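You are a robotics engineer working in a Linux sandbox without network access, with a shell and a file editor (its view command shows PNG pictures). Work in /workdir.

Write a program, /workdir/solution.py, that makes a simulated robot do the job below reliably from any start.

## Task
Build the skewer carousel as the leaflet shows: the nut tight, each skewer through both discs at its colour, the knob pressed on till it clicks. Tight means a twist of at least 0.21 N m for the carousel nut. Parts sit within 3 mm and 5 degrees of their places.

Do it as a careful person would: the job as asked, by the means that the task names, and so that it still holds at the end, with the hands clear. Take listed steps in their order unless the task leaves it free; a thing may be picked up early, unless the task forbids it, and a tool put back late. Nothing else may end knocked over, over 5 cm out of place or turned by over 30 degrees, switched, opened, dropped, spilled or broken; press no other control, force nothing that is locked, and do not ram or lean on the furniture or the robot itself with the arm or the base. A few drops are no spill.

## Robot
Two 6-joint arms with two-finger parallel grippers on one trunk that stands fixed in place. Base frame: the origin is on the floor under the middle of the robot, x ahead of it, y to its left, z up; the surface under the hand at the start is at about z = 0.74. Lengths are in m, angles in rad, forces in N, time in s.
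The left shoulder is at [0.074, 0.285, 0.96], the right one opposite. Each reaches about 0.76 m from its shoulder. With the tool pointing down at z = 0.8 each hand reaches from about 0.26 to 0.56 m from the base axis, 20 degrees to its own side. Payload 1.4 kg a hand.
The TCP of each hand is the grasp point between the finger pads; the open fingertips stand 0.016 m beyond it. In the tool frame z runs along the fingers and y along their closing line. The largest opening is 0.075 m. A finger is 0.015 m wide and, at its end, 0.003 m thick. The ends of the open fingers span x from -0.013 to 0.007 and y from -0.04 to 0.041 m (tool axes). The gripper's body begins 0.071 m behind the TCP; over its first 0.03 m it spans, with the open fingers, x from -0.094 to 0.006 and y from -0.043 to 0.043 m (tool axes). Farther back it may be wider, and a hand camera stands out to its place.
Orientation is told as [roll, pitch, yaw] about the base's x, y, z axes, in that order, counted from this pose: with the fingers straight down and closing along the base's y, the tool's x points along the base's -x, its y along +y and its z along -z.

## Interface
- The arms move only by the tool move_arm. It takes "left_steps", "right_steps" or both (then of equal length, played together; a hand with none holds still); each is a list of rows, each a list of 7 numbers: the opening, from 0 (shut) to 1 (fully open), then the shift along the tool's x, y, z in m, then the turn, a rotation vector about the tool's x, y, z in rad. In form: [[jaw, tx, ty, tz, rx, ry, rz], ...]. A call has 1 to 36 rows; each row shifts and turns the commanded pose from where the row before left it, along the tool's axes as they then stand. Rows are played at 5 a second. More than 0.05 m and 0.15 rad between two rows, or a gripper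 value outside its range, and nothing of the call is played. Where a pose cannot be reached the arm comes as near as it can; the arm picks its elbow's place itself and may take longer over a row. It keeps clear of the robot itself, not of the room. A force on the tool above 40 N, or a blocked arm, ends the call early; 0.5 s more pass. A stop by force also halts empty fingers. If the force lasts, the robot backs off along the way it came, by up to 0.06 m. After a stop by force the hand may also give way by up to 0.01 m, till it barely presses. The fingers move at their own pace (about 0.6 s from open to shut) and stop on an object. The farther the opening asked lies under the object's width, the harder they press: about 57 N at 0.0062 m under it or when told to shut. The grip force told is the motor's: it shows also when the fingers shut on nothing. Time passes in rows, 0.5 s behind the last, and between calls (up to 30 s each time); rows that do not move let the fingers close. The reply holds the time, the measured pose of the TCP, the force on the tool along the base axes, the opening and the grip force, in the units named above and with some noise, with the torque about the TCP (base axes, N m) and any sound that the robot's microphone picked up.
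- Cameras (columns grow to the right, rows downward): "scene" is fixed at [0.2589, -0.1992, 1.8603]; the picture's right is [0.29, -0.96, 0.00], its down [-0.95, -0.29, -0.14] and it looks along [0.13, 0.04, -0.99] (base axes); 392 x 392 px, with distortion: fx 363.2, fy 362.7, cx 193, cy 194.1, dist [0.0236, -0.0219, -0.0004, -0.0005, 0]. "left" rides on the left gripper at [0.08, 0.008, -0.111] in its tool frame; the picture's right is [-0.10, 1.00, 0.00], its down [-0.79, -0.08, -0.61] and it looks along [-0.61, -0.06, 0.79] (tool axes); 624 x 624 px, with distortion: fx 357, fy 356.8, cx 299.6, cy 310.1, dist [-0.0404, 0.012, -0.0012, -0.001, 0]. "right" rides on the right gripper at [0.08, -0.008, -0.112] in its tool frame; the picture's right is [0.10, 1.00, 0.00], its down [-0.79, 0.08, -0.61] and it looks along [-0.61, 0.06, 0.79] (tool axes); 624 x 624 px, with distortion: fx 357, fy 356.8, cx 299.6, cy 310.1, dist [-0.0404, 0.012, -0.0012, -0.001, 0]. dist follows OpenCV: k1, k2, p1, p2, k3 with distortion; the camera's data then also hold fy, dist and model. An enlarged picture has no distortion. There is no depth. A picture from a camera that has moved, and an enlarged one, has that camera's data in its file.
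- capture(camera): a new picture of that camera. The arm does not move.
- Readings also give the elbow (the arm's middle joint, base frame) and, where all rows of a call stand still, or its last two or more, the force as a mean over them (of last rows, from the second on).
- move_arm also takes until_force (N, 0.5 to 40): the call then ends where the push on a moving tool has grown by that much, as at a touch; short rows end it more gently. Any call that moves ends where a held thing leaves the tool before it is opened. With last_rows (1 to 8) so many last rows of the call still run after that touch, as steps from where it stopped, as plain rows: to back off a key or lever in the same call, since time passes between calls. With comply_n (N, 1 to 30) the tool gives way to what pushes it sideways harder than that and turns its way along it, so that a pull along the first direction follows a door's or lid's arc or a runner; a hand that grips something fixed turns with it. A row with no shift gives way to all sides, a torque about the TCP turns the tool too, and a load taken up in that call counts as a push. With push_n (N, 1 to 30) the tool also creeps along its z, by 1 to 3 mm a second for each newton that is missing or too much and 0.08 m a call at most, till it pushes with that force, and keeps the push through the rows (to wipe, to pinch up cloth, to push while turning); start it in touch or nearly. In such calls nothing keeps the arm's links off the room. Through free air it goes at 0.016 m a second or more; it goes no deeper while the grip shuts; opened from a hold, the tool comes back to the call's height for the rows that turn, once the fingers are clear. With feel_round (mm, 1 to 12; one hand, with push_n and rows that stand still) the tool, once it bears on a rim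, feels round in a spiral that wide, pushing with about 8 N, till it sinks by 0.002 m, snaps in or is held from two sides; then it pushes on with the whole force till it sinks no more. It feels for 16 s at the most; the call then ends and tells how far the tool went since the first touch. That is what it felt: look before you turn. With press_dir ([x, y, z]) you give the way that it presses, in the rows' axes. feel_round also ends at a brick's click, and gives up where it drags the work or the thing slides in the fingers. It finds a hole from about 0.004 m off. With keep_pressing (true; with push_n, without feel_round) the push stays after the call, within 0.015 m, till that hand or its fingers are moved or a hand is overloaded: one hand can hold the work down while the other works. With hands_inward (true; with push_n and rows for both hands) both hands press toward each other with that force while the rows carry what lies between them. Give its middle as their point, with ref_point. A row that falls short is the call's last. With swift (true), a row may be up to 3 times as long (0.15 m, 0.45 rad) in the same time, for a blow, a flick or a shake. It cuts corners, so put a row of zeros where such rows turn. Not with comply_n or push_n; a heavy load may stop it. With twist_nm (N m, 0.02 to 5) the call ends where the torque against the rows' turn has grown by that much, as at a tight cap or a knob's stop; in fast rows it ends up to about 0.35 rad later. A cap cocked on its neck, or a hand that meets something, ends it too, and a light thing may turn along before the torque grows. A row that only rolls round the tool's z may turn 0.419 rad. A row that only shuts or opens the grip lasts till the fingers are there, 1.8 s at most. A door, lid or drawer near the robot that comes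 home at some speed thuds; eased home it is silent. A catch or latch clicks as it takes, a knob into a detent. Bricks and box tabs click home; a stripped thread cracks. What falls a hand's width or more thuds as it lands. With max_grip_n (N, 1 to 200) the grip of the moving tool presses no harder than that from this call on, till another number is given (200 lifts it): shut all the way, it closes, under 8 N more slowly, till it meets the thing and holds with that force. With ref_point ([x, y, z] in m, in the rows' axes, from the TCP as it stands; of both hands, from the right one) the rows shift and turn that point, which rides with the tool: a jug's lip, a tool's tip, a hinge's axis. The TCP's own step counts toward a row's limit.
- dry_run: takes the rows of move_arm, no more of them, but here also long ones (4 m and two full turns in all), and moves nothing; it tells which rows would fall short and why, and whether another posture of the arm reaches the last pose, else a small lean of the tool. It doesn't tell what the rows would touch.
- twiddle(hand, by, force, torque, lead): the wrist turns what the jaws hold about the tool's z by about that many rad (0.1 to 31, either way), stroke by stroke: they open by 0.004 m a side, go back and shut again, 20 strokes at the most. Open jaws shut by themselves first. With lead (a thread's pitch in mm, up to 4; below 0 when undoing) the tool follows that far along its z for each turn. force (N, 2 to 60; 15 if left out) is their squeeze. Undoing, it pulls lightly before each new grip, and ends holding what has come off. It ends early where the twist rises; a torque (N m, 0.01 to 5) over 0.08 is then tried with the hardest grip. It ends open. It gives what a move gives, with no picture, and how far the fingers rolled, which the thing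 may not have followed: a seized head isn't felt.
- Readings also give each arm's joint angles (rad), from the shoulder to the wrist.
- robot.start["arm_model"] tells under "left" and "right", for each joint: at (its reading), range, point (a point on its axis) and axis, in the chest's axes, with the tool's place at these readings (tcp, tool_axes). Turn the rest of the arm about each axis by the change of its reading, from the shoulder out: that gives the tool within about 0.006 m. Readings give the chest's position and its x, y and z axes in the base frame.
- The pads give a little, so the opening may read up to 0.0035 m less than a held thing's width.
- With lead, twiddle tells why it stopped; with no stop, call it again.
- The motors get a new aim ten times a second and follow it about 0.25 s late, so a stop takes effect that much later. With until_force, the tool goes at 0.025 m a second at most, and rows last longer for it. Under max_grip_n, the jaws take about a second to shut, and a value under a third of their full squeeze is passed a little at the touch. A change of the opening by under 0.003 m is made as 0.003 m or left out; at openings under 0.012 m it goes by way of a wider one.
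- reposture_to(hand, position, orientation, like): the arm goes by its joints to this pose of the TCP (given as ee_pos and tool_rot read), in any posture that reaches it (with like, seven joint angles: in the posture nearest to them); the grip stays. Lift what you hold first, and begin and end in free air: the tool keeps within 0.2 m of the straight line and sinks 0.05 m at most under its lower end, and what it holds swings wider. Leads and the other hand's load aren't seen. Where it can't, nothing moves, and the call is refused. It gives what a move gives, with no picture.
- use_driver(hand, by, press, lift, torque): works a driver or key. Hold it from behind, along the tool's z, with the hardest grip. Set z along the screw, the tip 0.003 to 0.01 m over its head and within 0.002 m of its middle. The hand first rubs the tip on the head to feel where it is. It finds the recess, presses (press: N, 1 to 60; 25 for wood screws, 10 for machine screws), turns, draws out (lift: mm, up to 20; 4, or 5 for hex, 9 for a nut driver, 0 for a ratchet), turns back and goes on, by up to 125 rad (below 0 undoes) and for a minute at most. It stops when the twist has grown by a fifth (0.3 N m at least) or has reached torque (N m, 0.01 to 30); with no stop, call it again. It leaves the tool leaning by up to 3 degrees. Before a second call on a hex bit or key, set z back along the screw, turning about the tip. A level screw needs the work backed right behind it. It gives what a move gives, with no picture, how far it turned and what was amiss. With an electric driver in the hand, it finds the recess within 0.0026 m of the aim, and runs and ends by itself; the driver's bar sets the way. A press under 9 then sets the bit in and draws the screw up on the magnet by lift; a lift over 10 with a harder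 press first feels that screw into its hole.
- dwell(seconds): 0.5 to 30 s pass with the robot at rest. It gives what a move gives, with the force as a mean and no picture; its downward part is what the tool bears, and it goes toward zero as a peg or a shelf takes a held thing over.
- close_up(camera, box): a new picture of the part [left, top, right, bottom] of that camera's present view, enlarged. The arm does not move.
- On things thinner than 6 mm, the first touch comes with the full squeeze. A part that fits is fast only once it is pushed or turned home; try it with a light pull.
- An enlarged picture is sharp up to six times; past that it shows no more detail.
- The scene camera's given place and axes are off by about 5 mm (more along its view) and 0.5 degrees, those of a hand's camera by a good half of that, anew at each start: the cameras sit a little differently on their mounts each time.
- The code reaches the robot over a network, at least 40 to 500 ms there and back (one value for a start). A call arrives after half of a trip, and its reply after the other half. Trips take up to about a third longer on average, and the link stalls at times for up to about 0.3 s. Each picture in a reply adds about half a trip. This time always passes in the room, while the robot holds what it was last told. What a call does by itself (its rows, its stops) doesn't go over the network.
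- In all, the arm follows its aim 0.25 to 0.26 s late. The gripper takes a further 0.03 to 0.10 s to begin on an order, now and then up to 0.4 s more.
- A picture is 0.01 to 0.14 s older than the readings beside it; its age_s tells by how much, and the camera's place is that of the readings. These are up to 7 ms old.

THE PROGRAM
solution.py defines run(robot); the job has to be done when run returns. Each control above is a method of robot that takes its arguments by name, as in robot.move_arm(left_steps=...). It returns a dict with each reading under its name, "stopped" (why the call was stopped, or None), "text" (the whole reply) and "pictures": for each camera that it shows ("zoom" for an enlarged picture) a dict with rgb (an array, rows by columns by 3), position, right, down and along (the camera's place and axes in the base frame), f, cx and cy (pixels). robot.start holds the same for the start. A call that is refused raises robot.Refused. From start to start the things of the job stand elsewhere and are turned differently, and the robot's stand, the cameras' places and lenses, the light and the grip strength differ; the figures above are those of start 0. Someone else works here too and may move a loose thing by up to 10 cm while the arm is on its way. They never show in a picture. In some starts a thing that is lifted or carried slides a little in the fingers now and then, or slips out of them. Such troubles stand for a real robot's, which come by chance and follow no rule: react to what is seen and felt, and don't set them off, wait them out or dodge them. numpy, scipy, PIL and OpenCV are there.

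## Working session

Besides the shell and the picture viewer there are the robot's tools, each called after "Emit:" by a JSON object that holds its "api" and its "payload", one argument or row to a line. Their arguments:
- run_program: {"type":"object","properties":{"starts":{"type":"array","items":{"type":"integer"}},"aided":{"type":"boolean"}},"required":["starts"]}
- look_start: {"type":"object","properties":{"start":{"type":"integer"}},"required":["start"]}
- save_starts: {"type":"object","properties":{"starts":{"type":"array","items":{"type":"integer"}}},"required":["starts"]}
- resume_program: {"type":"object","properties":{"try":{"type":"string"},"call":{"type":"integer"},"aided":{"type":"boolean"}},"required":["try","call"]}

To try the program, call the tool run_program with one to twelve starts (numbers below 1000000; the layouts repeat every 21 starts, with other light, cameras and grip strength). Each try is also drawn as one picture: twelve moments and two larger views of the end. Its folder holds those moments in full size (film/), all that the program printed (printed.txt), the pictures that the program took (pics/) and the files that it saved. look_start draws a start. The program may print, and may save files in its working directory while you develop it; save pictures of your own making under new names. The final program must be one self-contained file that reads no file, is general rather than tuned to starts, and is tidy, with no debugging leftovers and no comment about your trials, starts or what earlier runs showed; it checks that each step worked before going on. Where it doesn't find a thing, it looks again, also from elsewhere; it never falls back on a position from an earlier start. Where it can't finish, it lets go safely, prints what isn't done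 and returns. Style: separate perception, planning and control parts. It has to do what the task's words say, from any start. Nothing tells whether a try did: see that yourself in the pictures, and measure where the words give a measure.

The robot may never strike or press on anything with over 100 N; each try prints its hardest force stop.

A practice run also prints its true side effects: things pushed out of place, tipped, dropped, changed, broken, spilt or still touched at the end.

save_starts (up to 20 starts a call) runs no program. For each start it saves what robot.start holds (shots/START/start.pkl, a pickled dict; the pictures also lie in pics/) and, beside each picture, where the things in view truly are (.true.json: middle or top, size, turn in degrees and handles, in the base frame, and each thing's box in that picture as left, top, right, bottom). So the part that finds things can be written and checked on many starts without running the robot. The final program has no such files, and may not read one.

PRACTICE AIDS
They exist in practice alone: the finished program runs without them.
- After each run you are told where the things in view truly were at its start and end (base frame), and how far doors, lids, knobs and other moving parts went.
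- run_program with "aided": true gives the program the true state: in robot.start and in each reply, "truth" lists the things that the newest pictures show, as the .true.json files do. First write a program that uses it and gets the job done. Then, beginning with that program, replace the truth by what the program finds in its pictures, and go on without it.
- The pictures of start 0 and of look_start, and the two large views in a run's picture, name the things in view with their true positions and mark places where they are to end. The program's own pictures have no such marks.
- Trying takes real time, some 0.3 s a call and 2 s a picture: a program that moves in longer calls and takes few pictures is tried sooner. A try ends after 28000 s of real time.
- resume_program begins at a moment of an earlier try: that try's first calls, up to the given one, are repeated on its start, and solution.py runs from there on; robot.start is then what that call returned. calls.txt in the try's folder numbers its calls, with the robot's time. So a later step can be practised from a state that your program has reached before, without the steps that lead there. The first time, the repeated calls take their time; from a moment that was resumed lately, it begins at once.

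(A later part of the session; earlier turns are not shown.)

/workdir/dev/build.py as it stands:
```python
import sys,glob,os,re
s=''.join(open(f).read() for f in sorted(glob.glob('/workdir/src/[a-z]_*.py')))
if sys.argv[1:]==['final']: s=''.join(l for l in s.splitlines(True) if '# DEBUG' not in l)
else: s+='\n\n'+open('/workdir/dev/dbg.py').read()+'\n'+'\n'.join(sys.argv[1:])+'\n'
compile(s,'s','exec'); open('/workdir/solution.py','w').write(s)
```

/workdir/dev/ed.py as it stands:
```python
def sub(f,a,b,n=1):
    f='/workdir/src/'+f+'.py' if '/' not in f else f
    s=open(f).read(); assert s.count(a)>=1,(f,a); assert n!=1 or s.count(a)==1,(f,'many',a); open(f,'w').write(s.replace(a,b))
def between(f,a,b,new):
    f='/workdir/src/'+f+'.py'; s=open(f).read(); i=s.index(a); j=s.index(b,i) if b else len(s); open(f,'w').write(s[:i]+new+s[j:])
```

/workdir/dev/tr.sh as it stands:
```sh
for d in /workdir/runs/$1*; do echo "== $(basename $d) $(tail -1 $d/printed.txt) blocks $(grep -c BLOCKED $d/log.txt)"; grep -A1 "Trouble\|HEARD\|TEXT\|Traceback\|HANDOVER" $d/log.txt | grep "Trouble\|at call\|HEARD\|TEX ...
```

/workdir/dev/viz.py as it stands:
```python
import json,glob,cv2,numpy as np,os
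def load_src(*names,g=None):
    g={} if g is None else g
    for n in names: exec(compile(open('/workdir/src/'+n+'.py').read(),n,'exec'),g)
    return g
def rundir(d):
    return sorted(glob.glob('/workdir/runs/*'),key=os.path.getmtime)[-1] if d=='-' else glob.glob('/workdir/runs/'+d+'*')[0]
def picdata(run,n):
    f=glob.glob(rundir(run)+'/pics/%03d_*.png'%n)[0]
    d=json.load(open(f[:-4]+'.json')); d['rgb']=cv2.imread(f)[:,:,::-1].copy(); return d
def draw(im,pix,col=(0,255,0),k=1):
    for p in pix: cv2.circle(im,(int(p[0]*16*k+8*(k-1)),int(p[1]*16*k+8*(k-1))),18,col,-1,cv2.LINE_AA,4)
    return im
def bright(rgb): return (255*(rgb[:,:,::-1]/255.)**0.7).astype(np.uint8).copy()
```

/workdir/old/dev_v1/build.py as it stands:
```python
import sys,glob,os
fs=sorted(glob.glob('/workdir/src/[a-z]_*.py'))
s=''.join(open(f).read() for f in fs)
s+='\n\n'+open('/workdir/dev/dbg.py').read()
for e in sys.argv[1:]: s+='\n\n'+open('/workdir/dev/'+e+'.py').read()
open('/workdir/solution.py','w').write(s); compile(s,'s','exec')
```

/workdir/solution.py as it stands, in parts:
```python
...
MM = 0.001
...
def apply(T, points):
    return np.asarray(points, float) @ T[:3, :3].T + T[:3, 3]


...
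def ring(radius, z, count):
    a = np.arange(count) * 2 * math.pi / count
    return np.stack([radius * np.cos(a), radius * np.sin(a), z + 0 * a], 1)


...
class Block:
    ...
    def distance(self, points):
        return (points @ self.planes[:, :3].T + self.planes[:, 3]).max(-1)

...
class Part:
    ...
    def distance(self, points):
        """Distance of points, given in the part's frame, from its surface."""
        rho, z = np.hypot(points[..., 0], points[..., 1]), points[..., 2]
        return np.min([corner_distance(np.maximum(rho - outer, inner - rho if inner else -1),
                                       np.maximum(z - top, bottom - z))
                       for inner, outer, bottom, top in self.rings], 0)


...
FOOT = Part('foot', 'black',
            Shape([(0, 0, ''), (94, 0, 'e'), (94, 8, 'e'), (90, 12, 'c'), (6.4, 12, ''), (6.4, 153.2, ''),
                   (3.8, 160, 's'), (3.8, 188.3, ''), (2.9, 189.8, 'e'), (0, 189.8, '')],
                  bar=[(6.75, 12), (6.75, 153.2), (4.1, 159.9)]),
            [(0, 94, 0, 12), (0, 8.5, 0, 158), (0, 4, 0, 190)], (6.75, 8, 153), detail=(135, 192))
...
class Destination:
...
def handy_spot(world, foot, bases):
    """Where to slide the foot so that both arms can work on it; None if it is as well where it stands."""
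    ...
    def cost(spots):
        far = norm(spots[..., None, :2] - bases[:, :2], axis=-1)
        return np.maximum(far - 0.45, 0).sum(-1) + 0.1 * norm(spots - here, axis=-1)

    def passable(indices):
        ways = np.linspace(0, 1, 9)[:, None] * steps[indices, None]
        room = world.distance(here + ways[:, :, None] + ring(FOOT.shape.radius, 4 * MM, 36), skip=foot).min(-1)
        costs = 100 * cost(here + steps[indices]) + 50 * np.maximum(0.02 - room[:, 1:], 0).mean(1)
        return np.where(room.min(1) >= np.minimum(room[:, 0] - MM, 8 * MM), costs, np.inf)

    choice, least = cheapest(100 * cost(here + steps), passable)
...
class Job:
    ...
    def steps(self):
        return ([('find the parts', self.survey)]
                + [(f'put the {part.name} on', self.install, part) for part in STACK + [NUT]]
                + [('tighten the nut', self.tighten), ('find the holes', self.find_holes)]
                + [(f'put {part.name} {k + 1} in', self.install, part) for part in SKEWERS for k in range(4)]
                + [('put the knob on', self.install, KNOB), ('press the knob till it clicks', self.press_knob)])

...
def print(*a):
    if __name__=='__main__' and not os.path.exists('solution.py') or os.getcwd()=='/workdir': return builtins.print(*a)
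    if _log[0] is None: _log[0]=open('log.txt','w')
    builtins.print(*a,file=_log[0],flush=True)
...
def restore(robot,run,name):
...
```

```bash
cd /workdir; sed -n 1,75p src/l_job.py; cat dev/dbg.py | head -80; ls runs | tail -20; ls runs/081_start3030
```

```text
# ======================================================================================
# The job
# ======================================================================================

class Job:
    """The leaflet's steps; each is checked, and tried again where it went wrong."""

    ATTEMPTS = 9

    def __init__(self, robot):
        self.robot, self.world = robot, Map(robot.start)
        self.hands = left, right = [Hand(robot, side, self.world) for side in ('left', 'right')]
        left.partner, right.partner = right, left
        self.foot = Thing(FOOT, level=TABLE)
        self.eyes = Eyes(robot, self.world)
        self.scout = Scout(self.world, self.eyes, self.hands, self.foot)
        self.handling = Handling(self.world, self.eyes, self.hands)
        self.destination, self.lower_yaw, self.done = None, 0.0, 0

    def steps(self):
        return ([('find the parts', self.survey)]
                + [(f'put the {part.name} on', self.install, part) for part in STACK + [NUT]]
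                + [('tighten the nut', self.tighten), ('find the holes', self.find_holes)]
                + [(f'put {part.name} {k + 1} in', self.install, part) for part in SKEWERS for k in range(4)]
                + [('put the knob on', self.install, KNOB), ('press the knob till it clicks', self.press_knob)])

    def survey(self):
        self.world.floor = BOARD + STUD_TOP
        for hand in self.hands:
            hand.rest()
            self.eyes.check_fingers(hand)
        self.scout.find([FOOT] + KIT)
        self.scout.need(FOOT)

    def fetch_foot(self):
        """Makes sure that the foot is in the map, and within easy reach of both arms."""
        self.scout.need(FOOT)
        if self.handling.holder is None:
            goal = handy_spot(self.world, self.foot, np.array([hand.linkage.base for hand in self.hands]))
            if goal is not None:
                self.handling.haul(self.foot, goal)

    def place_for(self, part):
        """The shaft; or, for a skewer, the farthest free hole of its colour."""
        if part not in SKEWERS:
            return np.eye(4)
        places = [skewer_place(hole, self.lower_yaw) for hole in range(SKEWERS.index(part), 8, 2)]
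        free = [P for P in places if all(norm((P - T)[:2, 3]) > 0.02 for _, T in self.foot.riders)]
        return max(free, key=lambda P: (self.foot.T @ P)[0, 3])

    def stuck(self, destination):
        """What the map has sitting over a place without having gone down to it."""
        place = self.foot.T @ destination.place
        return [thing for thing in self.world.things
                if thing.part is destination.part and norm((thing.T - place)[:2, 3]) < 0.015]

    def inspect(self, part, place, rise, hand=None):
        """Where a part sits on the foot, as seen by this hand or else from two other sides; None if not there."""
        for bearing in ([None] if hand else []) + [-30 * DEG, 30 * DEG]:
            if bearing is not None:
                middle = apply(self.foot.T @ place, UP * (rise + part.shape.height) / 2)
                hand = self.scout.face(middle, bearing, distance=0.24)
            self.handling.sight(hand, self.foot, 8 * MM)
            T = self.eyes.look_at_rider(hand, self.foot, part, place, min(rise, 8 * MM) if bearing is None else rise)
            if T is not None:
                return T
        return None

    def confirm(self, destination, hand=None):
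        """Looks whether the part has gone to its place, and enters in the map where it is."""
        part, home, riders = destination.part, destination.home, self.foot.riders
        self.foot.set_riders(riders + [(part, destination.place @ shift(z=home))])
        try:
import sys,pickle,os,time,traceback,builtins; sys.path.insert(0,'/workdir/dev')
from viz import *
np.set_printoptions(precision=1,suppress=True,linewidth=200)
_n=[0]; _seen={}; _t0=time.time(); _log=[None]; STOP_AT=None; MAX_FAILS=12; _fails=[0]
def print(*a):
    if __name__=='__main__' and not os.path.exists('solution.py') or os.getcwd()=='/workdir': return builtins.print(*a)
    if _log[0] is None: _log[0]=open('log.txt','w')
    builtins.print(*a,file=_log[0],flush=True)
def truths(L,name): return [t for t in L if name.split()[-1] in t['name'] and name.split()[0] in t['name']]
def debug(eyes,pictures,shape,fit,label,change=None):
    picture=pictures[0]; _n[0]+=1; W=eyes.camera(picture)@fit.T; mid=apply(W,[0,0,shape.height/2]); s=''
    T=truths(picture.truth,label.split(' ',1)[1])
    if T:
        t=min(T,key=lambda t:norm(mid-t['centre'])); s='err %s yaw %.1f true tilt %d'%((mid-t['centre'])*1000,wrap(yaw_of(W)/DEG-t['yaw'],90),t['tilt'])
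    else: s='at %s'%(mid*1000)
    if change is not None: s+=' change %s %s'%(change[:3]*1000,change[3:]/DEG)
    print('  [%d c%d %s] %s %.2f tilt %.1f %s'%(_n[0],getattr(eyes.robot,'n',0),picture.side[0],label,fit.score,tilt_of(W)/DEG,s))
    ims=[]
    for picture in pictures:
        im=bright(picture.rgb); scr=[(b,inverse(eyes.world.calibrations[picture.side].lens)) for b in hand_blocks(picture.opening)]
        draw(im,Outline(picture,shape,fit.T,scr,pitch=11).pixels); ims.append(im)
    im=ims[0]
    if len(ims)>1: im[:260,-260:]=cv2.resize(ims[1],(260,260),interpolation=cv2.INTER_AREA)
    cv2.putText(im,'%d %s %.2f'%(_n[0],label,fit.score),(5,615),0,.9,(0,255,255),2)
    os.makedirs('dbg',exist_ok=True); cv2.imwrite('dbg/%03d.jpg'%_n[0],im)
    if not label.startswith(('first','found')): pickle.dump((label,shape.__dict__|{'covers':[]},fit.T,[{k:v for k,v in slim(p,eyes).items() if k not in('clear',)}|{'rgb':cv2.imencode('.jpg',p.rgb,[1,96])[1]} for p in pictures]),open('dbg/%03d.pkl'%_n[0],'wb'))
def trace(hand,label,goal):
    p=apply(hand.pose,PAD)-apply(goal,PAD); r=hand.reply
    print('    c%d %s %s off %s rot %.1f F %s Mz %.2f gap %.1f%s'%(hand.robot.n,hand.side[0],label,p*1000,norm(difference(goal,hand.pose)[3:])/DEG,np.array(hand.reading('ft_force')),hand.reading('ft_torque')[2],hand.reading('finger_gap')*1000,' STOP' if r['stopped'] else ''))
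def progress(job,name):
    print('DONE',job.done,name,'call',job.robot.n,'t=%.0f real %.0f'%(max(h.reply['clock'] for h in job.hands),time.time()-_t0))
    if job.done==1: pickle.dump(([slim(p,job.eyes) for p in job.scout.glances],list(_seen.values())),open('glances.pkl','wb'))
    job.scout.glances=[]; job.scout.views=None
    checkpoint(job.robot,job.done,job)
    if job.done==STOP_AT: raise Stop
class Stop(Exception): pass
def failed(job):
    print('   at call',job.robot.n,' < '.join(f.name for f in traceback.extract_tb(sys.exc_info()[2])[::-1])); _fails[0]+=1
    g,v=job.scout.glances,job.scout.views; job.scout.glances=[]; job.scout.views=None
    checkpoint(job.robot,'fail%d'%_fails[0],job); job.scout.glances,job.scout.views=g,v
    if _fails[0]>=MAX_FAILS: raise Stop
def slim(p,eyes):
    d={k:v for k,v in p.__dict__.items() if k not in('_tones','partner','load')}; d['guess']=eyes.camera(p); d['lens']=eyes.world.calibrations[p.side].lens; return d
def keep(kind,name,hint,pictures,eyes):
    if name in('knob','nut'): os.makedirs('keep',exist_ok=True); pickle.dump((name,hint,[slim(p,eyes) for p in pictures]),open('keep/%s_%03d.pkl'%(kind,_n[0]),'wb'))
class Counted:
    def __init__(s,robot,n=0): s._r=robot; s.n=n; s.start=robot.start; s.Refused=robot.Refused
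    def __getattr__(s,name):
        f=getattr(s._r,name)
        def call(**kw):
            s.n+=1; r=f(**kw)
            for t in r.get('truth',[]): _seen[t['name'] if 'skewer' not in t['name'] or 'disc' in t['name'] else (t['name'],round(t['centre'][0],2))]=t
            if r.get('heard'): print('   HEARD',r['heard'],'at call',s.n,'t=%.0f'%r['clock'])
            L=[l for l in r.get('text','').split('\n') if l and not l.startswith(('left_','right_','left joints','right joints','chest','clock','truth','heard','stops so far')) and 'as was asked' not in l and 'torque grew' not in l]
            if L and name not in('close_up','capture'): print('   TEXT call',s.n,' | '.join(L)[:300])
            return r
        return call
def _named(): return {v.name:v for v in [*globals().values(),*SKEWERS] if isinstance(v,Part)}
def checkpoint(robot,name,state):
    class P(pickle.Pickler):
        def persistent_id(s,o):
            if isinstance(o,Counted): return ('robot',)
            if isinstance(o,Part): return ('part',o.name)
            if isinstance(o,Overview): return ('none',)
            if isinstance(o,Shape):
                for p in _named().values():
                    if p.shape is o: return ('shape',p.name)
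                    if p.shown is o: return ('shown',p.name)
            if isinstance(o,type) and globals().get(o.__name__) is o: return ('class',o.__name__)
        def reducer_override(s,o):
            if isinstance(o,Picture): o._tones={}
            return NotImplemented
    for h in state.hands: h.reply={k:v for k,v in h.reply.items() if k!='pictures'}
    P(open('cp_%s.pkl'%name,'wb')).dump((robot.n,state))
def restore(robot,run,name):
    robot=Counted(robot) if robot else None
    class U(pickle.Unpickler):
        def persistent_load(s,p): return robot if p[0]=='robot' else None if p[0]=='none' else _named()[p[1]] if p[0]=='part' else getattr(_named()[p[1]],p[0]) if p[0] in('shape','shown') else globals()[p[1]]
    n,state=U(open(rundir(run)+'/cp_%s.pkl'%name,'rb')).load()
    if robot: robot.n=n
075_start2125
075_start2127
076_start2127
077_start2127
078_start3001
078_start3004
078_start3007
078_start3010
078_start3013
079_start3015
079_start3016
079_start3018
079_start3020
079_start3023
080_start3018
081_start3024
081_start3026
081_start3027
081_start3029
081_start3030
calls.txt
cp_1.pkl
cp_10.pkl
cp_11.pkl
cp_12.pkl
cp_13.pkl
cp_14.pkl
cp_15.pkl
cp_16.pkl
cp_17.pkl
cp_18.pkl
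cp_19.pkl
cp_2.pkl
cp_20.pkl
cp_3.pkl
cp_4.pkl
cp_5.pkl
cp_6.pkl
cp_7.pkl
cp_8.pkl
cp_9.pkl
cp_fail1.pkl
cp_fail10.pkl
cp_fail11.pkl
cp_fail12.pkl
cp_fail2.pkl
cp_fail3.pkl
cp_fail4.pkl
cp_fail5.pkl
cp_fail6.pkl
cp_fail7.pkl
cp_fail8.pkl
cp_fail9.pkl
dbg
film
film.png
glances.pkl
keep
log.txt
pics
printed.txt
solution.py
```

```bash
cd /workdir; python3 dev/build.py >/dev/null; cat > /tmp/hs.py <<'EOF'
from solution import *
import glob,os,sys
out={}
for d in sorted(glob.glob('runs/0[6-8]*_start*')):
    if not os.path.exists(d+'/cp_1.pkl'): continue
    try: job=restore(None,os.path.basename(d),1)
    except Exception as e: continue
    g=handy_spot(job.world,job.foot,np.array([h.linkage.base for h in job.hands]))
    r=job.world.distance(job.foot.T[:3,3]+ring(FOOT.shape.radius,4*MM,36),skip=job.foot).min()
    print(os.path.basename(d),(job.foot.T[:2,3]*1000).round(),None if g is None else (g[:2,3]*1000).round(),'room %.1f'%(r*1000))
EOF
python3 - < /tmp/hs.py > /tmp/before.txt; cat /tmp/before.txt
```

```text
061_start1016 [425. -52.] [375. -22.] room 34.8
061_start1024 [492.  46.] [382.   6.] room 37.9
061_start1025 [496. 157.] [356.  97.] room 26.9
061_start1034 [488.  25.] [388.   5.] room 36.7
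061_start97 [495. -16.] [385.  -6.] room 33.2
063_start1034 [487.  26.] [387.   6.] room 36.3
063_start2107 [519.  36.] [389.   6.] room 32.3
066_start1034 [488.  25.] [388.   5.] room 40.2
066_start2107 [520.  36.] [390.   6.] room 32.0
066_start23 [502. 136.] [352. 116.] room 14.3
066_start37 [491.  49.] [381.   9.] room 36.8
066_start97 [497. -16.] [387.  -6.] room 32.4
068_start2107 [519.  36.] [389.   6.] room 32.9
068_start23 [501. 137.] [351. 117.] room 14.7
068_start35 [491. 142.] [351. 112.] room 24.2
068_start38 [495. 157.] [355.  97.] room 22.5
068_start44 [434. 121.] [354. 111.] room 17.4
078_start3001 [444.  44.] [364.  24.] room 25.6
078_start3004 [456. -22.] [386.  -2.] room 35.6
078_start3007 [470. -13.] [390.  -3.] room 43.1
078_start3010 [519.  36.] [389.   6.] room 35.8
078_start3013 [411. -79.] [351. -69.] room 25.7
079_start3015 [403. -12.] None room 40.3
079_start3016 [497. -17.] [387.  -7.] room 36.3
079_start3018 [426.  40.] [366.  30.] room 27.0
079_start3020 [496. 155.] [356.  95.] room 24.4
079_start3023 [438. 117.] [358.  57.] room 35.7
081_start3024 [456. -62.] [356. -42.] room 35.6
081_start3026 [501. 139.] [351. 109.] room 14.5
081_start3027 [436.  -4.] [386.  -4.] room 35.9
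081_start3029 [488.  26.] [388.   6.] room 35.5
081_start3030 [566. 107.] [386.   7.] room -4.0
```

```bash
cd /workdir/dev; cat > /tmp/e1.py <<'EOF'
from ed import *
sub('h_plan','''        room = world.distance(here + ways[:, :, None] + ring(FOOT.shape.radius, 4 * MM, 36), skip=foot).min(-1)
        costs = 100 * cost(here + steps[indices]) + 50 * np.maximum(0.02 - room[:, 1:], 0).mean(1)
        return np.where(room.min(1) >= np.minimum(room[:, 0] - MM, 8 * MM), costs, np.inf)
''','''        rim = world.distance(here + ways[:, :, None] + ring(FOOT.shape.radius, 4 * MM, 72), skip=foot)
        room, touches = rim.min(-1), (rim < 0).sum(-1)
        free = (room.min(1) >= np.minimum(room[:, 0] - MM, 8 * MM)) & (np.diff(touches) <= 0).all(1)
        costs = 100 * cost(here + steps[indices]) + 50 * np.maximum(0.02 - room[:, 1:], 0).mean(1)
        return np.where(free, costs, np.inf)
''')
EOF
python3 - < /tmp/e1.py; cd ..; python3 dev/build.py >/dev/null; python3 - < /tmp/hs.py > /tmp/after.txt; diff /tmp/before.txt /tmp/after.txt; cat > /tmp/p.py <<'EOF'
from solution import *
job=restore(None,'081_start3030',1)
for b,T in job.world.fixtures:
    c=apply(T,b.corners); print((c[:4,:2]*1000).round().tolist() if len(c)>=4 else c, (c[:,2].min()*1000).round(),(c[:,2].max()*1000).round())
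    print('  ',sorted(set(map(tuple,(c[:,:2]*1000).round().tolist()))))
print(FOOT.shape.radius)
EOF
python3 - < /tmp/p.py; head -30 runs/081_start3030/log.txt | cut -c1-220
```

```text
32c32
< 081_start3030 [566. 107.] [386.   7.] room -4.0
---
> 081_start3030 [566. 107.] [356. 107.] room -4.0
[[282.0, -0.0], [282.0, -0.0], [612.0, 26.0], [612.0, 26.0]] 740.0 748.0
   [(282.0, -0.0), (305.0, -297.0), (612.0, 26.0), (635.0, -271.0)]
[[286.0, 553.0], [286.0, 553.0], [645.0, 590.0], [645.0, 590.0]] 740.0 748.0
   [(286.0, 553.0), (314.0, 281.0), (645.0, 590.0), (673.0, 317.0)]
[[248.0, -476.0], [248.0, -476.0], [860.0, -476.0], [860.0, -476.0]] 740.0 748.0
   [(248.0, -639.0), (248.0, -476.0), (860.0, -639.0), (860.0, -476.0)]
[[307.0, -278.0], [307.0, -278.0], [305.0, -234.0], [305.0, -234.0]] 748.0 790.0
   [(305.0, -234.0), (307.0, -278.0), (623.0, -217.0), (626.0, -261.0)]
0.094
    c1 l travel off [1.2 0.4 0.8] rot 0.3 F [0.6 1.6 1.1] Mz 0.04 gap 75.0
    c3 r travel off [-0.6 -0.4  0.4] rot 0.5 F [ 1.1  0.7 -1. ] Mz 0.03 gap 75.0
    c5 l travel off [-1.7  0.1  0.3] rot 0.6 F [-0.9  0.   0.1] Mz -0.01 gap 75.0
    c7 l travel off [-2.6  1.6 -0.4] rot 0.5 F [-2.5  0.  -2.5] Mz 0.01 gap 75.0
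    c9 l travel off [ 0.7 -2.7  0.5] rot 0.3 F [-3.3  2.3 -3.1] Mz 0.03 gap 75.0
    c11 l travel off [ 1.3 -1.1  2.3] rot 0.4 F [-1.   1.5 -1.5] Mz 0.03 gap 75.0
    c13 l travel off [ 1.  -0.6 -0.3] rot 0.3 F [1.3 1.6 1. ] Mz 0.03 gap 75.0
    c14 r travel off [-0.4  0.1  1.7] rot 0.4 F [-2.4  0.8 -0.9] Mz -0.01 gap 75.0
    c16 r travel off [-0.4 -0.7 -0.4] rot 0.5 F [-3.7  0.3 -2.1] Mz 0.02 gap 75.0
    c18 r travel off [ 1.1 -0.7 -0.1] rot 0.5 F [ 0.6 -0.5  0.2] Mz 0.00 gap 75.0
    c20 r travel off [ 2.7 -0.1 -0.6] rot 0.7 F [1.  0.9 1.2] Mz 0.00 gap 75.0
    c22 r travel off [-0.7  1.3  0.9] rot 0.4 F [ 1.7 -1.9  1.2] Mz 0.00 gap 75.0
    c23 l travel off [ 0.9  0.9 -0.1] rot 0.7 F [-3.4 -0.8 -2.3] Mz 0.06 gap 75.0
  [1 c24 l] first foot 0.89 tilt 2.0 err [ 6.6 -2.6  4. ] yaw -5.2 true tilt 0
    c25 l travel off [-0.9  0.9 -0.4] rot 0.6 F [ 2.  -2.2  1.2] Mz -0.02 gap 75.0
   pairs foot 1 0.89 0.89 | foot 0 0.67 0.88
   believe low 1 hue 1.00 apart 11.8 1.8
  [2 c26 l] found foot 0.78 tilt 0.1 err [-5.7 -0.6 -0.1] yaw -0.3 true tilt 0
  [3 c26 l] found foot 0.81 tilt 0.1 err [-5.7  0.2  0.1] yaw 0.5 true tilt 0
    c27 l travel off [-0.3  2.2  0.4] rot 0.4 F [ 1.3  0.8 -1. ] Mz 0.03 gap 75.0
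    c29 r travel off [-1.7 -0.9  0.8] rot 0.3 F [-3.6 -3.7 -1.9] Mz 0.03 gap 75.0
  [4 c31 r] look foot 0.10 tilt 6.5 err [-58.5  50.8  61.2] yaw -3.5 true tilt 0 change [16.3  1.9 61.9] [ 0.7 -6.5 -3.6]
    c32 r travel off [0.7 0.6 0.7] rot 0.4 F [-4.6 -5.9 -2.9] Mz 0.01 gap 75.0
  [5 c33 r] look foot 0.29 tilt 1.9 err [-58.9   2.1  46.4] yaw 11.4 true tilt 0 change [  4.1 -47.6  46.6] [-0.4 -1.9 11.3]
    c34 r travel off [-0.2 -0.8 -0.7] rot 0.6 F [2.8 1.9 1.3] Mz -0.01 gap 75.0
  [6 c35 r] look foot 0.10 tilt 1.3 err [-46.5  83.7  16.2] yaw 0.2 true tilt 0 change [22.5 33.6 16.4] [ 0.4 -1.2  0.1]
    c37 r travel off [ 0.2 -0.4  0.5] rot 0.2 F [ 0.7  2.3 -1.5] Mz 0.03 gap 75.0
    c38 l travel off [-0.1  0.1 -1.1] rot 0.4 F [-2.7  0.7 -2.2] Mz -0.01 gap 75.0
  [7 c40 l] look foot 0.14 tilt 6.6 err [-79.6  40.5  24.7] yaw -6.7 true tilt 0 change [ -6.7 -12.3  25.5] [-2.7 -6.  -6.8]
    c41 l travel off [ 3.6 -1.2 -0.6] rot 0.5 F [-2.   0.1 -1.8] Mz -0.02 gap 75.0
```

```bash
cd /workdir; python3 dev/build.py MAX_FAILS=14
```

```text
(no output)
```

Emit:
{"api": "run_program", "payload": {
  "starts": [3030,3032,3033,3035,3038],
  "aided": true
}}

```text
start 3030: the program ran to its end; ended at 1609 s after 1084 calls; force stops 1, the hardest at 40 N; side effects: none; picture: runs/082_start3030/film.png
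truly, at the start (base frame, m): carousel foot middle [0.512, 0.146, 0.835], turned -85.0 degrees; drip pan middle [0.394, -0.108, 0.758], turned -88.0 degrees; short spacer middle [0.427, 0.551, 0.756], turned 27.0 degrees; silver skewer disc middle [0.565, 0.384, 0.758], turned -85.0 degrees; long spacer middle [0.621, 0.53, 0.778], turned -178.0 degrees; black skewer disc middle [0.395, 0.387, 0.758], turned 11.0 degrees; brass collar middle [0.371, 0.531, 0.755], turned -9.0 degrees; red skewer middle [0.337, -0.257, 0.809], turned -88.0 degrees; green skewer middle [0.409, -0.254, 0.809], turned -88.0 degrees; red skewer middle [0.373, -0.256, 0.809], turned -88.0 degrees; green skewer middle [0.516, -0.25, 0.809], turned -88.0 degrees; red skewer middle [0.445, -0.253, 0.809], turned -88.0 degrees; green skewer middle [0.552, -0.248, 0.809], turned -88.0 degrees; red skewer middle [0.481, -0.251, 0.809], turned -88.0 degrees; green skewer middle [0.588, -0.247, 0.809], turned -88.0 degrees; carousel nut middle [0.595, -0.092, 0.755], turned 69.0 degrees
truly, at the end (base frame, m): carousel foot middle [0.364, 0.104, 0.835], turned -62.0 degrees; drip pan middle [0.364, 0.104, 0.762], turned -61.0 degrees; short spacer middle [0.364, 0.104, 0.78], turned 28.0 degrees; silver skewer disc middle [0.364, 0.104, 0.798], turned -152.0 degrees; long spacer middle [0.364, 0.104, 0.838], turned 117.0 degrees; black skewer disc middle [0.364, 0.104, 0.878], turned -63.0 degrees; brass collar middle [0.364, 0.104, 0.895], turned -63.0 degrees; red skewer middle [0.389, 0.054, 0.833], turned -91.0 degrees; green skewer middle [0.418, 0.086, 0.833], turned -45.0 degrees; red skewer middle [0.414, 0.129, 0.833], turned -60.0 degrees; green skewer middle [0.382, 0.156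, 0.833], turned -30.0 degrees; red skewer middle [0.338, 0.154, 0.833], turned -60.0 degrees; green skewer middle [0.311, 0.121, 0.833], turned -46.0 degrees; red skewer middle [0.314, 0.078, 0.833], turned -31.0 degrees; green skewer middle [0.346, 0.05, 0.833], turned -45.0 degrees; carousel nut middle [0.364, 0.104, 0.909], turned 71.0 degrees
steps done 20 fails 2 calls 1084 real 1255 cpu 117 MB 530

start 3032: the program ran to its end; ended at 1759 s after 998 calls; force stops 0; side effects: none; picture: runs/082_start3032/film.png
truly, at the start (base frame, m): carousel foot middle [0.43, -0.055, 0.835], turned -86.0 degrees; drip pan middle [0.362, -0.292, 0.758], turned -169.0 degrees; short spacer middle [0.315, 0.297, 0.756], turned 145.0 degrees; silver skewer disc middle [0.476, 0.183, 0.758], turned -86.0 degrees; long spacer middle [0.544, 0.313, 0.778], turned 51.0 degrees; black skewer disc middle [0.31, 0.173, 0.758], turned -86.0 degrees; brass collar middle [0.406, 0.35, 0.755], turned 56.0 degrees; red skewer middle [0.29, -0.429, 0.809], turned -90.0 degrees; green skewer middle [0.362, -0.429, 0.809], turned -90.0 degrees; red skewer middle [0.326, -0.429, 0.809], turned -90.0 degrees; green skewer middle [0.47, -0.429, 0.809], turned -90.0 degrees; red skewer middle [0.398, -0.429, 0.809], turned -90.0 degrees; green skewer middle [0.506, -0.429, 0.809], turned -90.0 degrees; red skewer middle [0.434, -0.429, 0.809], turned -90.0 degrees; green skewer middle [0.542, -0.429, 0.809], turned -90.0 degrees; carousel nut middle [0.523, -0.216, 0.755], turned 32.0 degrees
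truly, at the end (base frame, m): carousel foot middle [0.393, -0.015, 0.835], turned -85.0 degrees; drip pan middle [0.393, -0.015, 0.762], turned -175.0 degrees; short spacer middle [0.393, -0.015, 0.78], turned -175.0 degrees; silver skewer disc middle [0.393, -0.015, 0.798], turned -86.0 degrees; long spacer middle [0.393, -0.015, 0.838], turned 4.0 degrees; black skewer disc middle [0.393, -0.015, 0.878], turned -87.0 degrees; brass collar middle [0.393, -0.015, 0.895], turned 4.0 degrees; red skewer middle [0.449, -0.012, 0.833], turned -26.0 degrees; green skewer middle [0.356, -0.057, 0.833], turned -25.0 degrees; red skewer middle [0.337, -0.019, 0.833], turned -25.0 degrees; green skewer middle [0.43, 0.028, 0.833], turned -25.0 degrees; red skewer middle [0.39, 0.041, 0.833], turned -40.0 degrees; green skewer middle [0.351, 0.022, 0.833], turned -25.0 degrees; red skewer middle [0.396, -0.072, 0.833], turned -41.0 degrees; green skewer middle [0.435, -0.052, 0.833], turned -40.0 degrees; carousel nut middle [0.393, -0.015, 0.909], turned 29.0 degrees
steps done 20 fails 0 calls 998 real 1351 cpu 112 MB 519

start 3033: the program ran to its end; ended at 1492 s after 979 calls; force stops 0; side effects: none; picture: runs/082_start3033/film.png
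truly, at the start (base frame, m): carousel foot middle [0.554, -0.007, 0.835], turned 82.0 degrees; drip pan middle [0.393, -0.243, 0.758], turned -87.0 degrees; short spacer middle [0.466, 0.403, 0.753], turned -163.0 degrees; silver skewer disc middle [0.534, 0.209, 0.758], turned -90.0 degrees; long spacer middle [0.559, 0.33, 0.778], turned 138.0 degrees; black skewer disc middle [0.368, 0.209, 0.758], turned -90.0 degrees; brass collar middle [0.309, 0.369, 0.755], turned -108.0 degrees; red skewer middle [0.338, -0.393, 0.809], turned -87.0 degrees; green skewer middle [0.409, -0.389, 0.809], turned -87.0 degrees; red skewer middle [0.374, -0.391, 0.809], turned -87.0 degrees; green skewer middle [0.517, -0.384, 0.809], turned -87.0 degrees; red skewer middle [0.445, -0.387, 0.809], turned -87.0 degrees; green skewer middle [0.553, -0.382, 0.809], turned -87.0 degrees; red skewer middle [0.481, -0.385, 0.809], turned -87.0 degrees; green skewer middle [0.589, -0.38, 0.809], turned -87.0 degrees; carousel nut middle [0.538, -0.192, 0.755], turned -87.0 degrees
truly, at the end (base frame, m): carousel foot middle [0.395, 0.005, 0.835], turned 81.0 degrees; drip pan middle [0.395, 0.005, 0.762], turned -99.0 degrees; short spacer middle [0.395, 0.005, 0.78], turned 81.0 degrees; silver skewer disc middle [0.395, 0.005, 0.798], turned -99.0 degrees; long spacer middle [0.395, 0.005, 0.838], turned 82.0 degrees; black skewer disc middle [0.395, 0.005, 0.878], turned -99.0 degrees; brass collar middle [0.395, 0.005, 0.895], turned 171.0 degrees; red skewer middle [0.386, -0.051, 0.833], turned -21.0 degrees; green skewer middle [0.44, 0.038, 0.833], turned -37.0 degrees; red skewer middle [0.339, 0.013, 0.833], turned -22.0 degrees; green skewer middle [0.427, -0.041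, 0.833], turned -36.0 degrees; red skewer middle [0.45, -0.003, 0.833], turned -67.0 degrees; green skewer middle [0.35, -0.028, 0.833], turned -22.0 degrees; red skewer middle [0.403, 0.06, 0.833], turned -22.0 degrees; green skewer middle [0.362, 0.05, 0.833], turned -22.0 degrees; carousel nut middle [0.395, 0.005, 0.909], turned -63.0 degrees
steps done 20 fails 0 calls 979 real 1252 cpu 113 MB 555

start 3035: the program ran to its end; ended at 1676 s after 863 calls; force stops 0; side effects: none; picture: runs/082_start3035/film.png
truly, at the start (base frame, m): carousel foot middle [0.43, -0.02, 0.835], turned -89.0 degrees; drip pan middle [0.3, -0.247, 0.758], turned -88.0 degrees; short spacer middle [0.408, 0.376, 0.756], turned -76.0 degrees; silver skewer disc middle [0.475, 0.229, 0.758], turned -91.0 degrees; long spacer middle [0.485, 0.397, 0.778], turned -61.0 degrees; black skewer disc middle [0.308, 0.247, 0.758], turned 9.0 degrees; brass collar middle [0.266, 0.4, 0.755], turned 41.0 degrees; red skewer middle [0.29, -0.379, 0.809], turned -90.0 degrees; green skewer middle [0.362, -0.379, 0.809], turned -90.0 degrees; red skewer middle [0.326, -0.379, 0.809], turned -90.0 degrees; green skewer middle [0.47, -0.379, 0.809], turned -90.0 degrees; red skewer middle [0.398, -0.379, 0.809], turned -90.0 degrees; green skewer middle [0.506, -0.379, 0.809], turned -90.0 degrees; red skewer middle [0.434, -0.379, 0.809], turned -90.0 degrees; green skewer middle [0.542, -0.379, 0.809], turned -90.0 degrees; carousel nut middle [0.585, -0.186, 0.749], turned 112.0 degrees
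truly, at the end (base frame, m): carousel foot middle [0.397, 0.002, 0.835], turned -87.0 degrees; drip pan middle [0.397, 0.002, 0.762], turned -87.0 degrees; short spacer middle [0.397, 0.002, 0.78], turned -177.0 degrees; silver skewer disc middle [0.397, 0.002, 0.798], turned -87.0 degrees; long spacer middle [0.397, 0.002, 0.838], turned -88.0 degrees; black skewer disc middle [0.397, 0.002, 0.878], turned 1.0 degrees; brass collar middle [0.397, 0.002, 0.895], turned -89.0 degrees; red skewer middle [0.395, 0.057, 0.833], turned -17.0 degrees; green skewer middle [0.438, -0.038, 0.833], turned -44.0 degrees; red skewer middle [0.341, 0.0, 0.833], turned -17.0 degrees; green skewer middle [0.435, 0.042, 0.833], turned -43.0 degrees; red skewer middle [0.453, 0.003, 0.833], turned -59.0 degrees; green skewer middle [0.357, 0.04, 0.833], turned -29.0 degrees; red skewer middle [0.399, -0.055, 0.833], turned -44.0 degrees; green skewer middle [0.359, -0.039, 0.833], turned -29.0 degrees; carousel nut middle [0.397, 0.002, 0.909], turned 129.0 degrees
steps done 20 fails 0 calls 863 real 1275 cpu 106 MB 526

start 3038: the program ran to its end; ended at 1804 s after 958 calls; force stops 0; side effects: none; picture: runs/082_start3038/film.png
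truly, at the start (base frame, m): carousel foot middle [0.502, 0.141, 0.835], turned 7.0 degrees; drip pan middle [0.389, -0.091, 0.758], turned -85.0 degrees; short spacer middle [0.296, 0.502, 0.753], turned 77.0 degrees; silver skewer disc middle [0.555, 0.363, 0.758], turned -162.0 degrees; long spacer middle [0.592, 0.495, 0.778], turned -105.0 degrees; black skewer disc middle [0.382, 0.354, 0.758], turned -90.0 degrees; brass collar middle [0.367, 0.542, 0.754], turned 33.0 degrees; red skewer middle [0.339, -0.243, 0.809], turned -85.0 degrees; green skewer middle [0.411, -0.237, 0.809], turned -85.0 degrees; red skewer middle [0.375, -0.24, 0.809], turned -85.0 degrees; green skewer middle [0.518, -0.227, 0.809], turned -85.0 degrees; red skewer middle [0.446, -0.233, 0.809], turned -85.0 degrees; green skewer middle [0.554, -0.224, 0.809], turned -85.0 degrees; red skewer middle [0.482, -0.23, 0.809], turned -85.0 degrees; green skewer middle [0.59, -0.22, 0.809], turned -85.0 degrees; carousel nut middle [0.572, -0.057, 0.755], turned 1.0 degrees
truly, at the end (base frame, m): carousel foot middle [0.369, 0.111, 0.835], turned 5.0 degrees; drip pan middle [0.369, 0.111, 0.762], turned -84.0 degrees; short spacer middle [0.369, 0.111, 0.78], turned -84.0 degrees; silver skewer disc middle [0.369, 0.111, 0.798], turned -175.0 degrees; long spacer middle [0.369, 0.111, 0.838], turned -176.0 degrees; black skewer disc middle [0.369, 0.111, 0.878], turned -175.0 degrees; brass collar middle [0.369, 0.111, 0.895], turned -86.0 degrees; red skewer middle [0.424, 0.117, 0.833], turned -5.0 degrees; green skewer middle [0.411, 0.076, 0.833], turned -66.0 degrees; red skewer middle [0.363, 0.168, 0.833], turned -50.0 degrees; green skewer middle [0.326, 0.146, 0.833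], turned -35.0 degrees; red skewer middle [0.374, 0.055, 0.833], turned -51.0 degrees; green skewer middle [0.333, 0.069, 0.833], turned -52.0 degrees; red skewer middle [0.314, 0.106, 0.833], turned -35.0 degrees; green skewer middle [0.404, 0.154, 0.833], turned -49.0 degrees; carousel nut middle [0.369, 0.111, 0.909], turned -16.0 degrees
steps done 20 fails 0 calls 958 real 1346 cpu 112 MB 531
```

```bash
cd /workdir; bash dev/tr.sh 082; grep -n "Trouble" -B12 runs/082_start3030/log.txt | cut -c1-200 | head -80
```

```text
== 082_start3030 steps done 20 fails 2 calls 1084 real 1255 cpu 117 MB 530 blocks 3
   TEXT call 292 stopped in row 6 (left hand): the force on the tool passed its limit at 40 N (the readings are from after the stop); the commanded pose is now the measur
Trouble at "put the silver disc on": stopped in row 6 (left hand): the force on the tool passed its limit at 40 N (the readings are from after the stop); the commanded po
   at call 292 glide < haul < fetch_foot < install < attempt
Trouble at "put the knob on": the knob is not where it was
   at call 1013 sight < grip < pick_up < install < attempt
   HEARD snap at call 1079 t=1598
== 082_start3032 steps done 20 fails 0 calls 998 real 1351 cpu 112 MB 519 blocks 10
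   HEARD snap at call 992 t=1745
== 082_start3033 steps done 20 fails 0 calls 979 real 1252 cpu 113 MB 555 blocks 5
   HEARD snap at call 973 t=1480
== 082_start3035 steps done 20 fails 0 calls 863 real 1275 cpu 106 MB 526 blocks 0
   HEARD snap at call 857 t=1661
== 082_start3038 steps done 20 fails 0 calls 958 real 1346 cpu 112 MB 531 blocks 4
   HEARD snap at call 953 t=1792
274-  [79 c276 l] look foot 0.73 tilt 0.3 err [-8.4  3.2  0.3] yaw 0.7 true tilt 0 change [-0.6 -0.8  0.1] [-0.1  0.   0.4]
275-  [80 c277 l] rider short spacer 0.77 tilt 0.3 err [-7.8  3.3  0.2] yaw 0.2 true tilt 0 change [ 0.6 -0.1 -0.1] [-0.   0.1  0.7]
276-DONE 3 put the short spacer on call 277 t=496 real 349
277-haul left [489.4 158.4] [359.4  98.4]
278-    c278 l travel off [ 0.7  0.8 -0.4] rot 0.5 F [-3.1 -1.2  0.1] Mz 0.04 gap 50.3
279-  [81 c279 l] look foot 0.74 tilt 0.2 err [-7.4  4.6 -0.3] yaw 1.1 true tilt 0 change [ 1.4  0.4 -0.2] [-0.1 -0.   0.6]
280-    c287 l haul off [8.9 3.  0.5] rot 1.8 F [10.7  2.3  0. ] Mz -0.58 gap 14.3
281-    c288 l haul off [13.9  5.5  3. ] rot 3.6 F [14.1  6.  -1.8] Mz 0.14 gap 14.3
282-    c289 l haul off [17.   5.2  5.3] rot 4.8 F [15.9  7.5  6.3] Mz -0.23 gap 14.3
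283-    c290 l haul off [21.3  4.6  7.2] rot 7.0 F [17.5 10.3 10.1] Mz -0.45 gap 14.5
284-    c291 l haul off [25.1  4.8  8.5] rot 8.6 F [20.2 13.  13. ] Mz -0.58 gap 14.5
285-   TEXT call 292 stopped in row 6 (left hand): the force on the tool passed its limit at 40 N (the readings are from after the stop); the commanded pose is now the measured one
286:Trouble at "put the silver disc on": stopped in row 6 (left hand): the force on the tool passed its limit at 40 N (the readings are from after the stop); the commanded pose is now the measured one
--
721-    c998 r sink off [0.2 0.7 3.4] rot 0.2 F [ 0.  -0.1  1.3] Mz 0.00 gap 13.6
722-    c999 r sink off [-0.2  0.8 -0.4] rot 0.2 F [1.8 4.  0. ] Mz -0.03 gap 13.6
723-    c1003 r gate off [0.1 0.6 1.9] rot 0.2 F [2.8 4.  0. ] Mz 0.01 gap 13.6
724-    c1004 r sink off [0.2 0.4 0. ] rot 0.3 F [1.2 3.  0.8] Mz 0.01 gap 13.6
725-    c1005 r sink off [0.4 0.8 0. ] rot 0.2 F [-0.4 -0.5  0.9] Mz 0.03 gap 13.6
726-release at 34.4 planned 34.4 seat 32.4
727-  [205 c1009 r] look foot 0.70 tilt 0.2 err [-6.4  3.4  0.8] yaw -0.5 true tilt 0 change [-0.2  0.8  0.9] [-0.1  0.1  0.1]
728-  [206 c1010 r] rider green skewer 0.50 tilt 1.0 err [-6.9  2.8  1.3] yaw -16.5 true tilt 0 change [-0.2  0.4  0. ] [0.3 0.2 0. ]
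729-DONE 18 put green skewer 4 in call 1010 t=1509 real 1185
730-pick knob right direct  cost 0.2 lean 25 at [ 632.3 -127.3  738.6] tilt 14
731-    c1012 r travel off [-0.5  0.1  1.1] rot 0.4 F [-4.5 -1.3  0.9] Mz 0.03 gap 45.6
732-  [207 c1013 r] look knob 0.31 tilt 16.8 at [ 630.6 -127.8  749.9] change [ 1.6 -1.2 -0.6] [-2.1 -3.  -0.5]
733:Trouble at "put the knob on": the knob is not where it was
```

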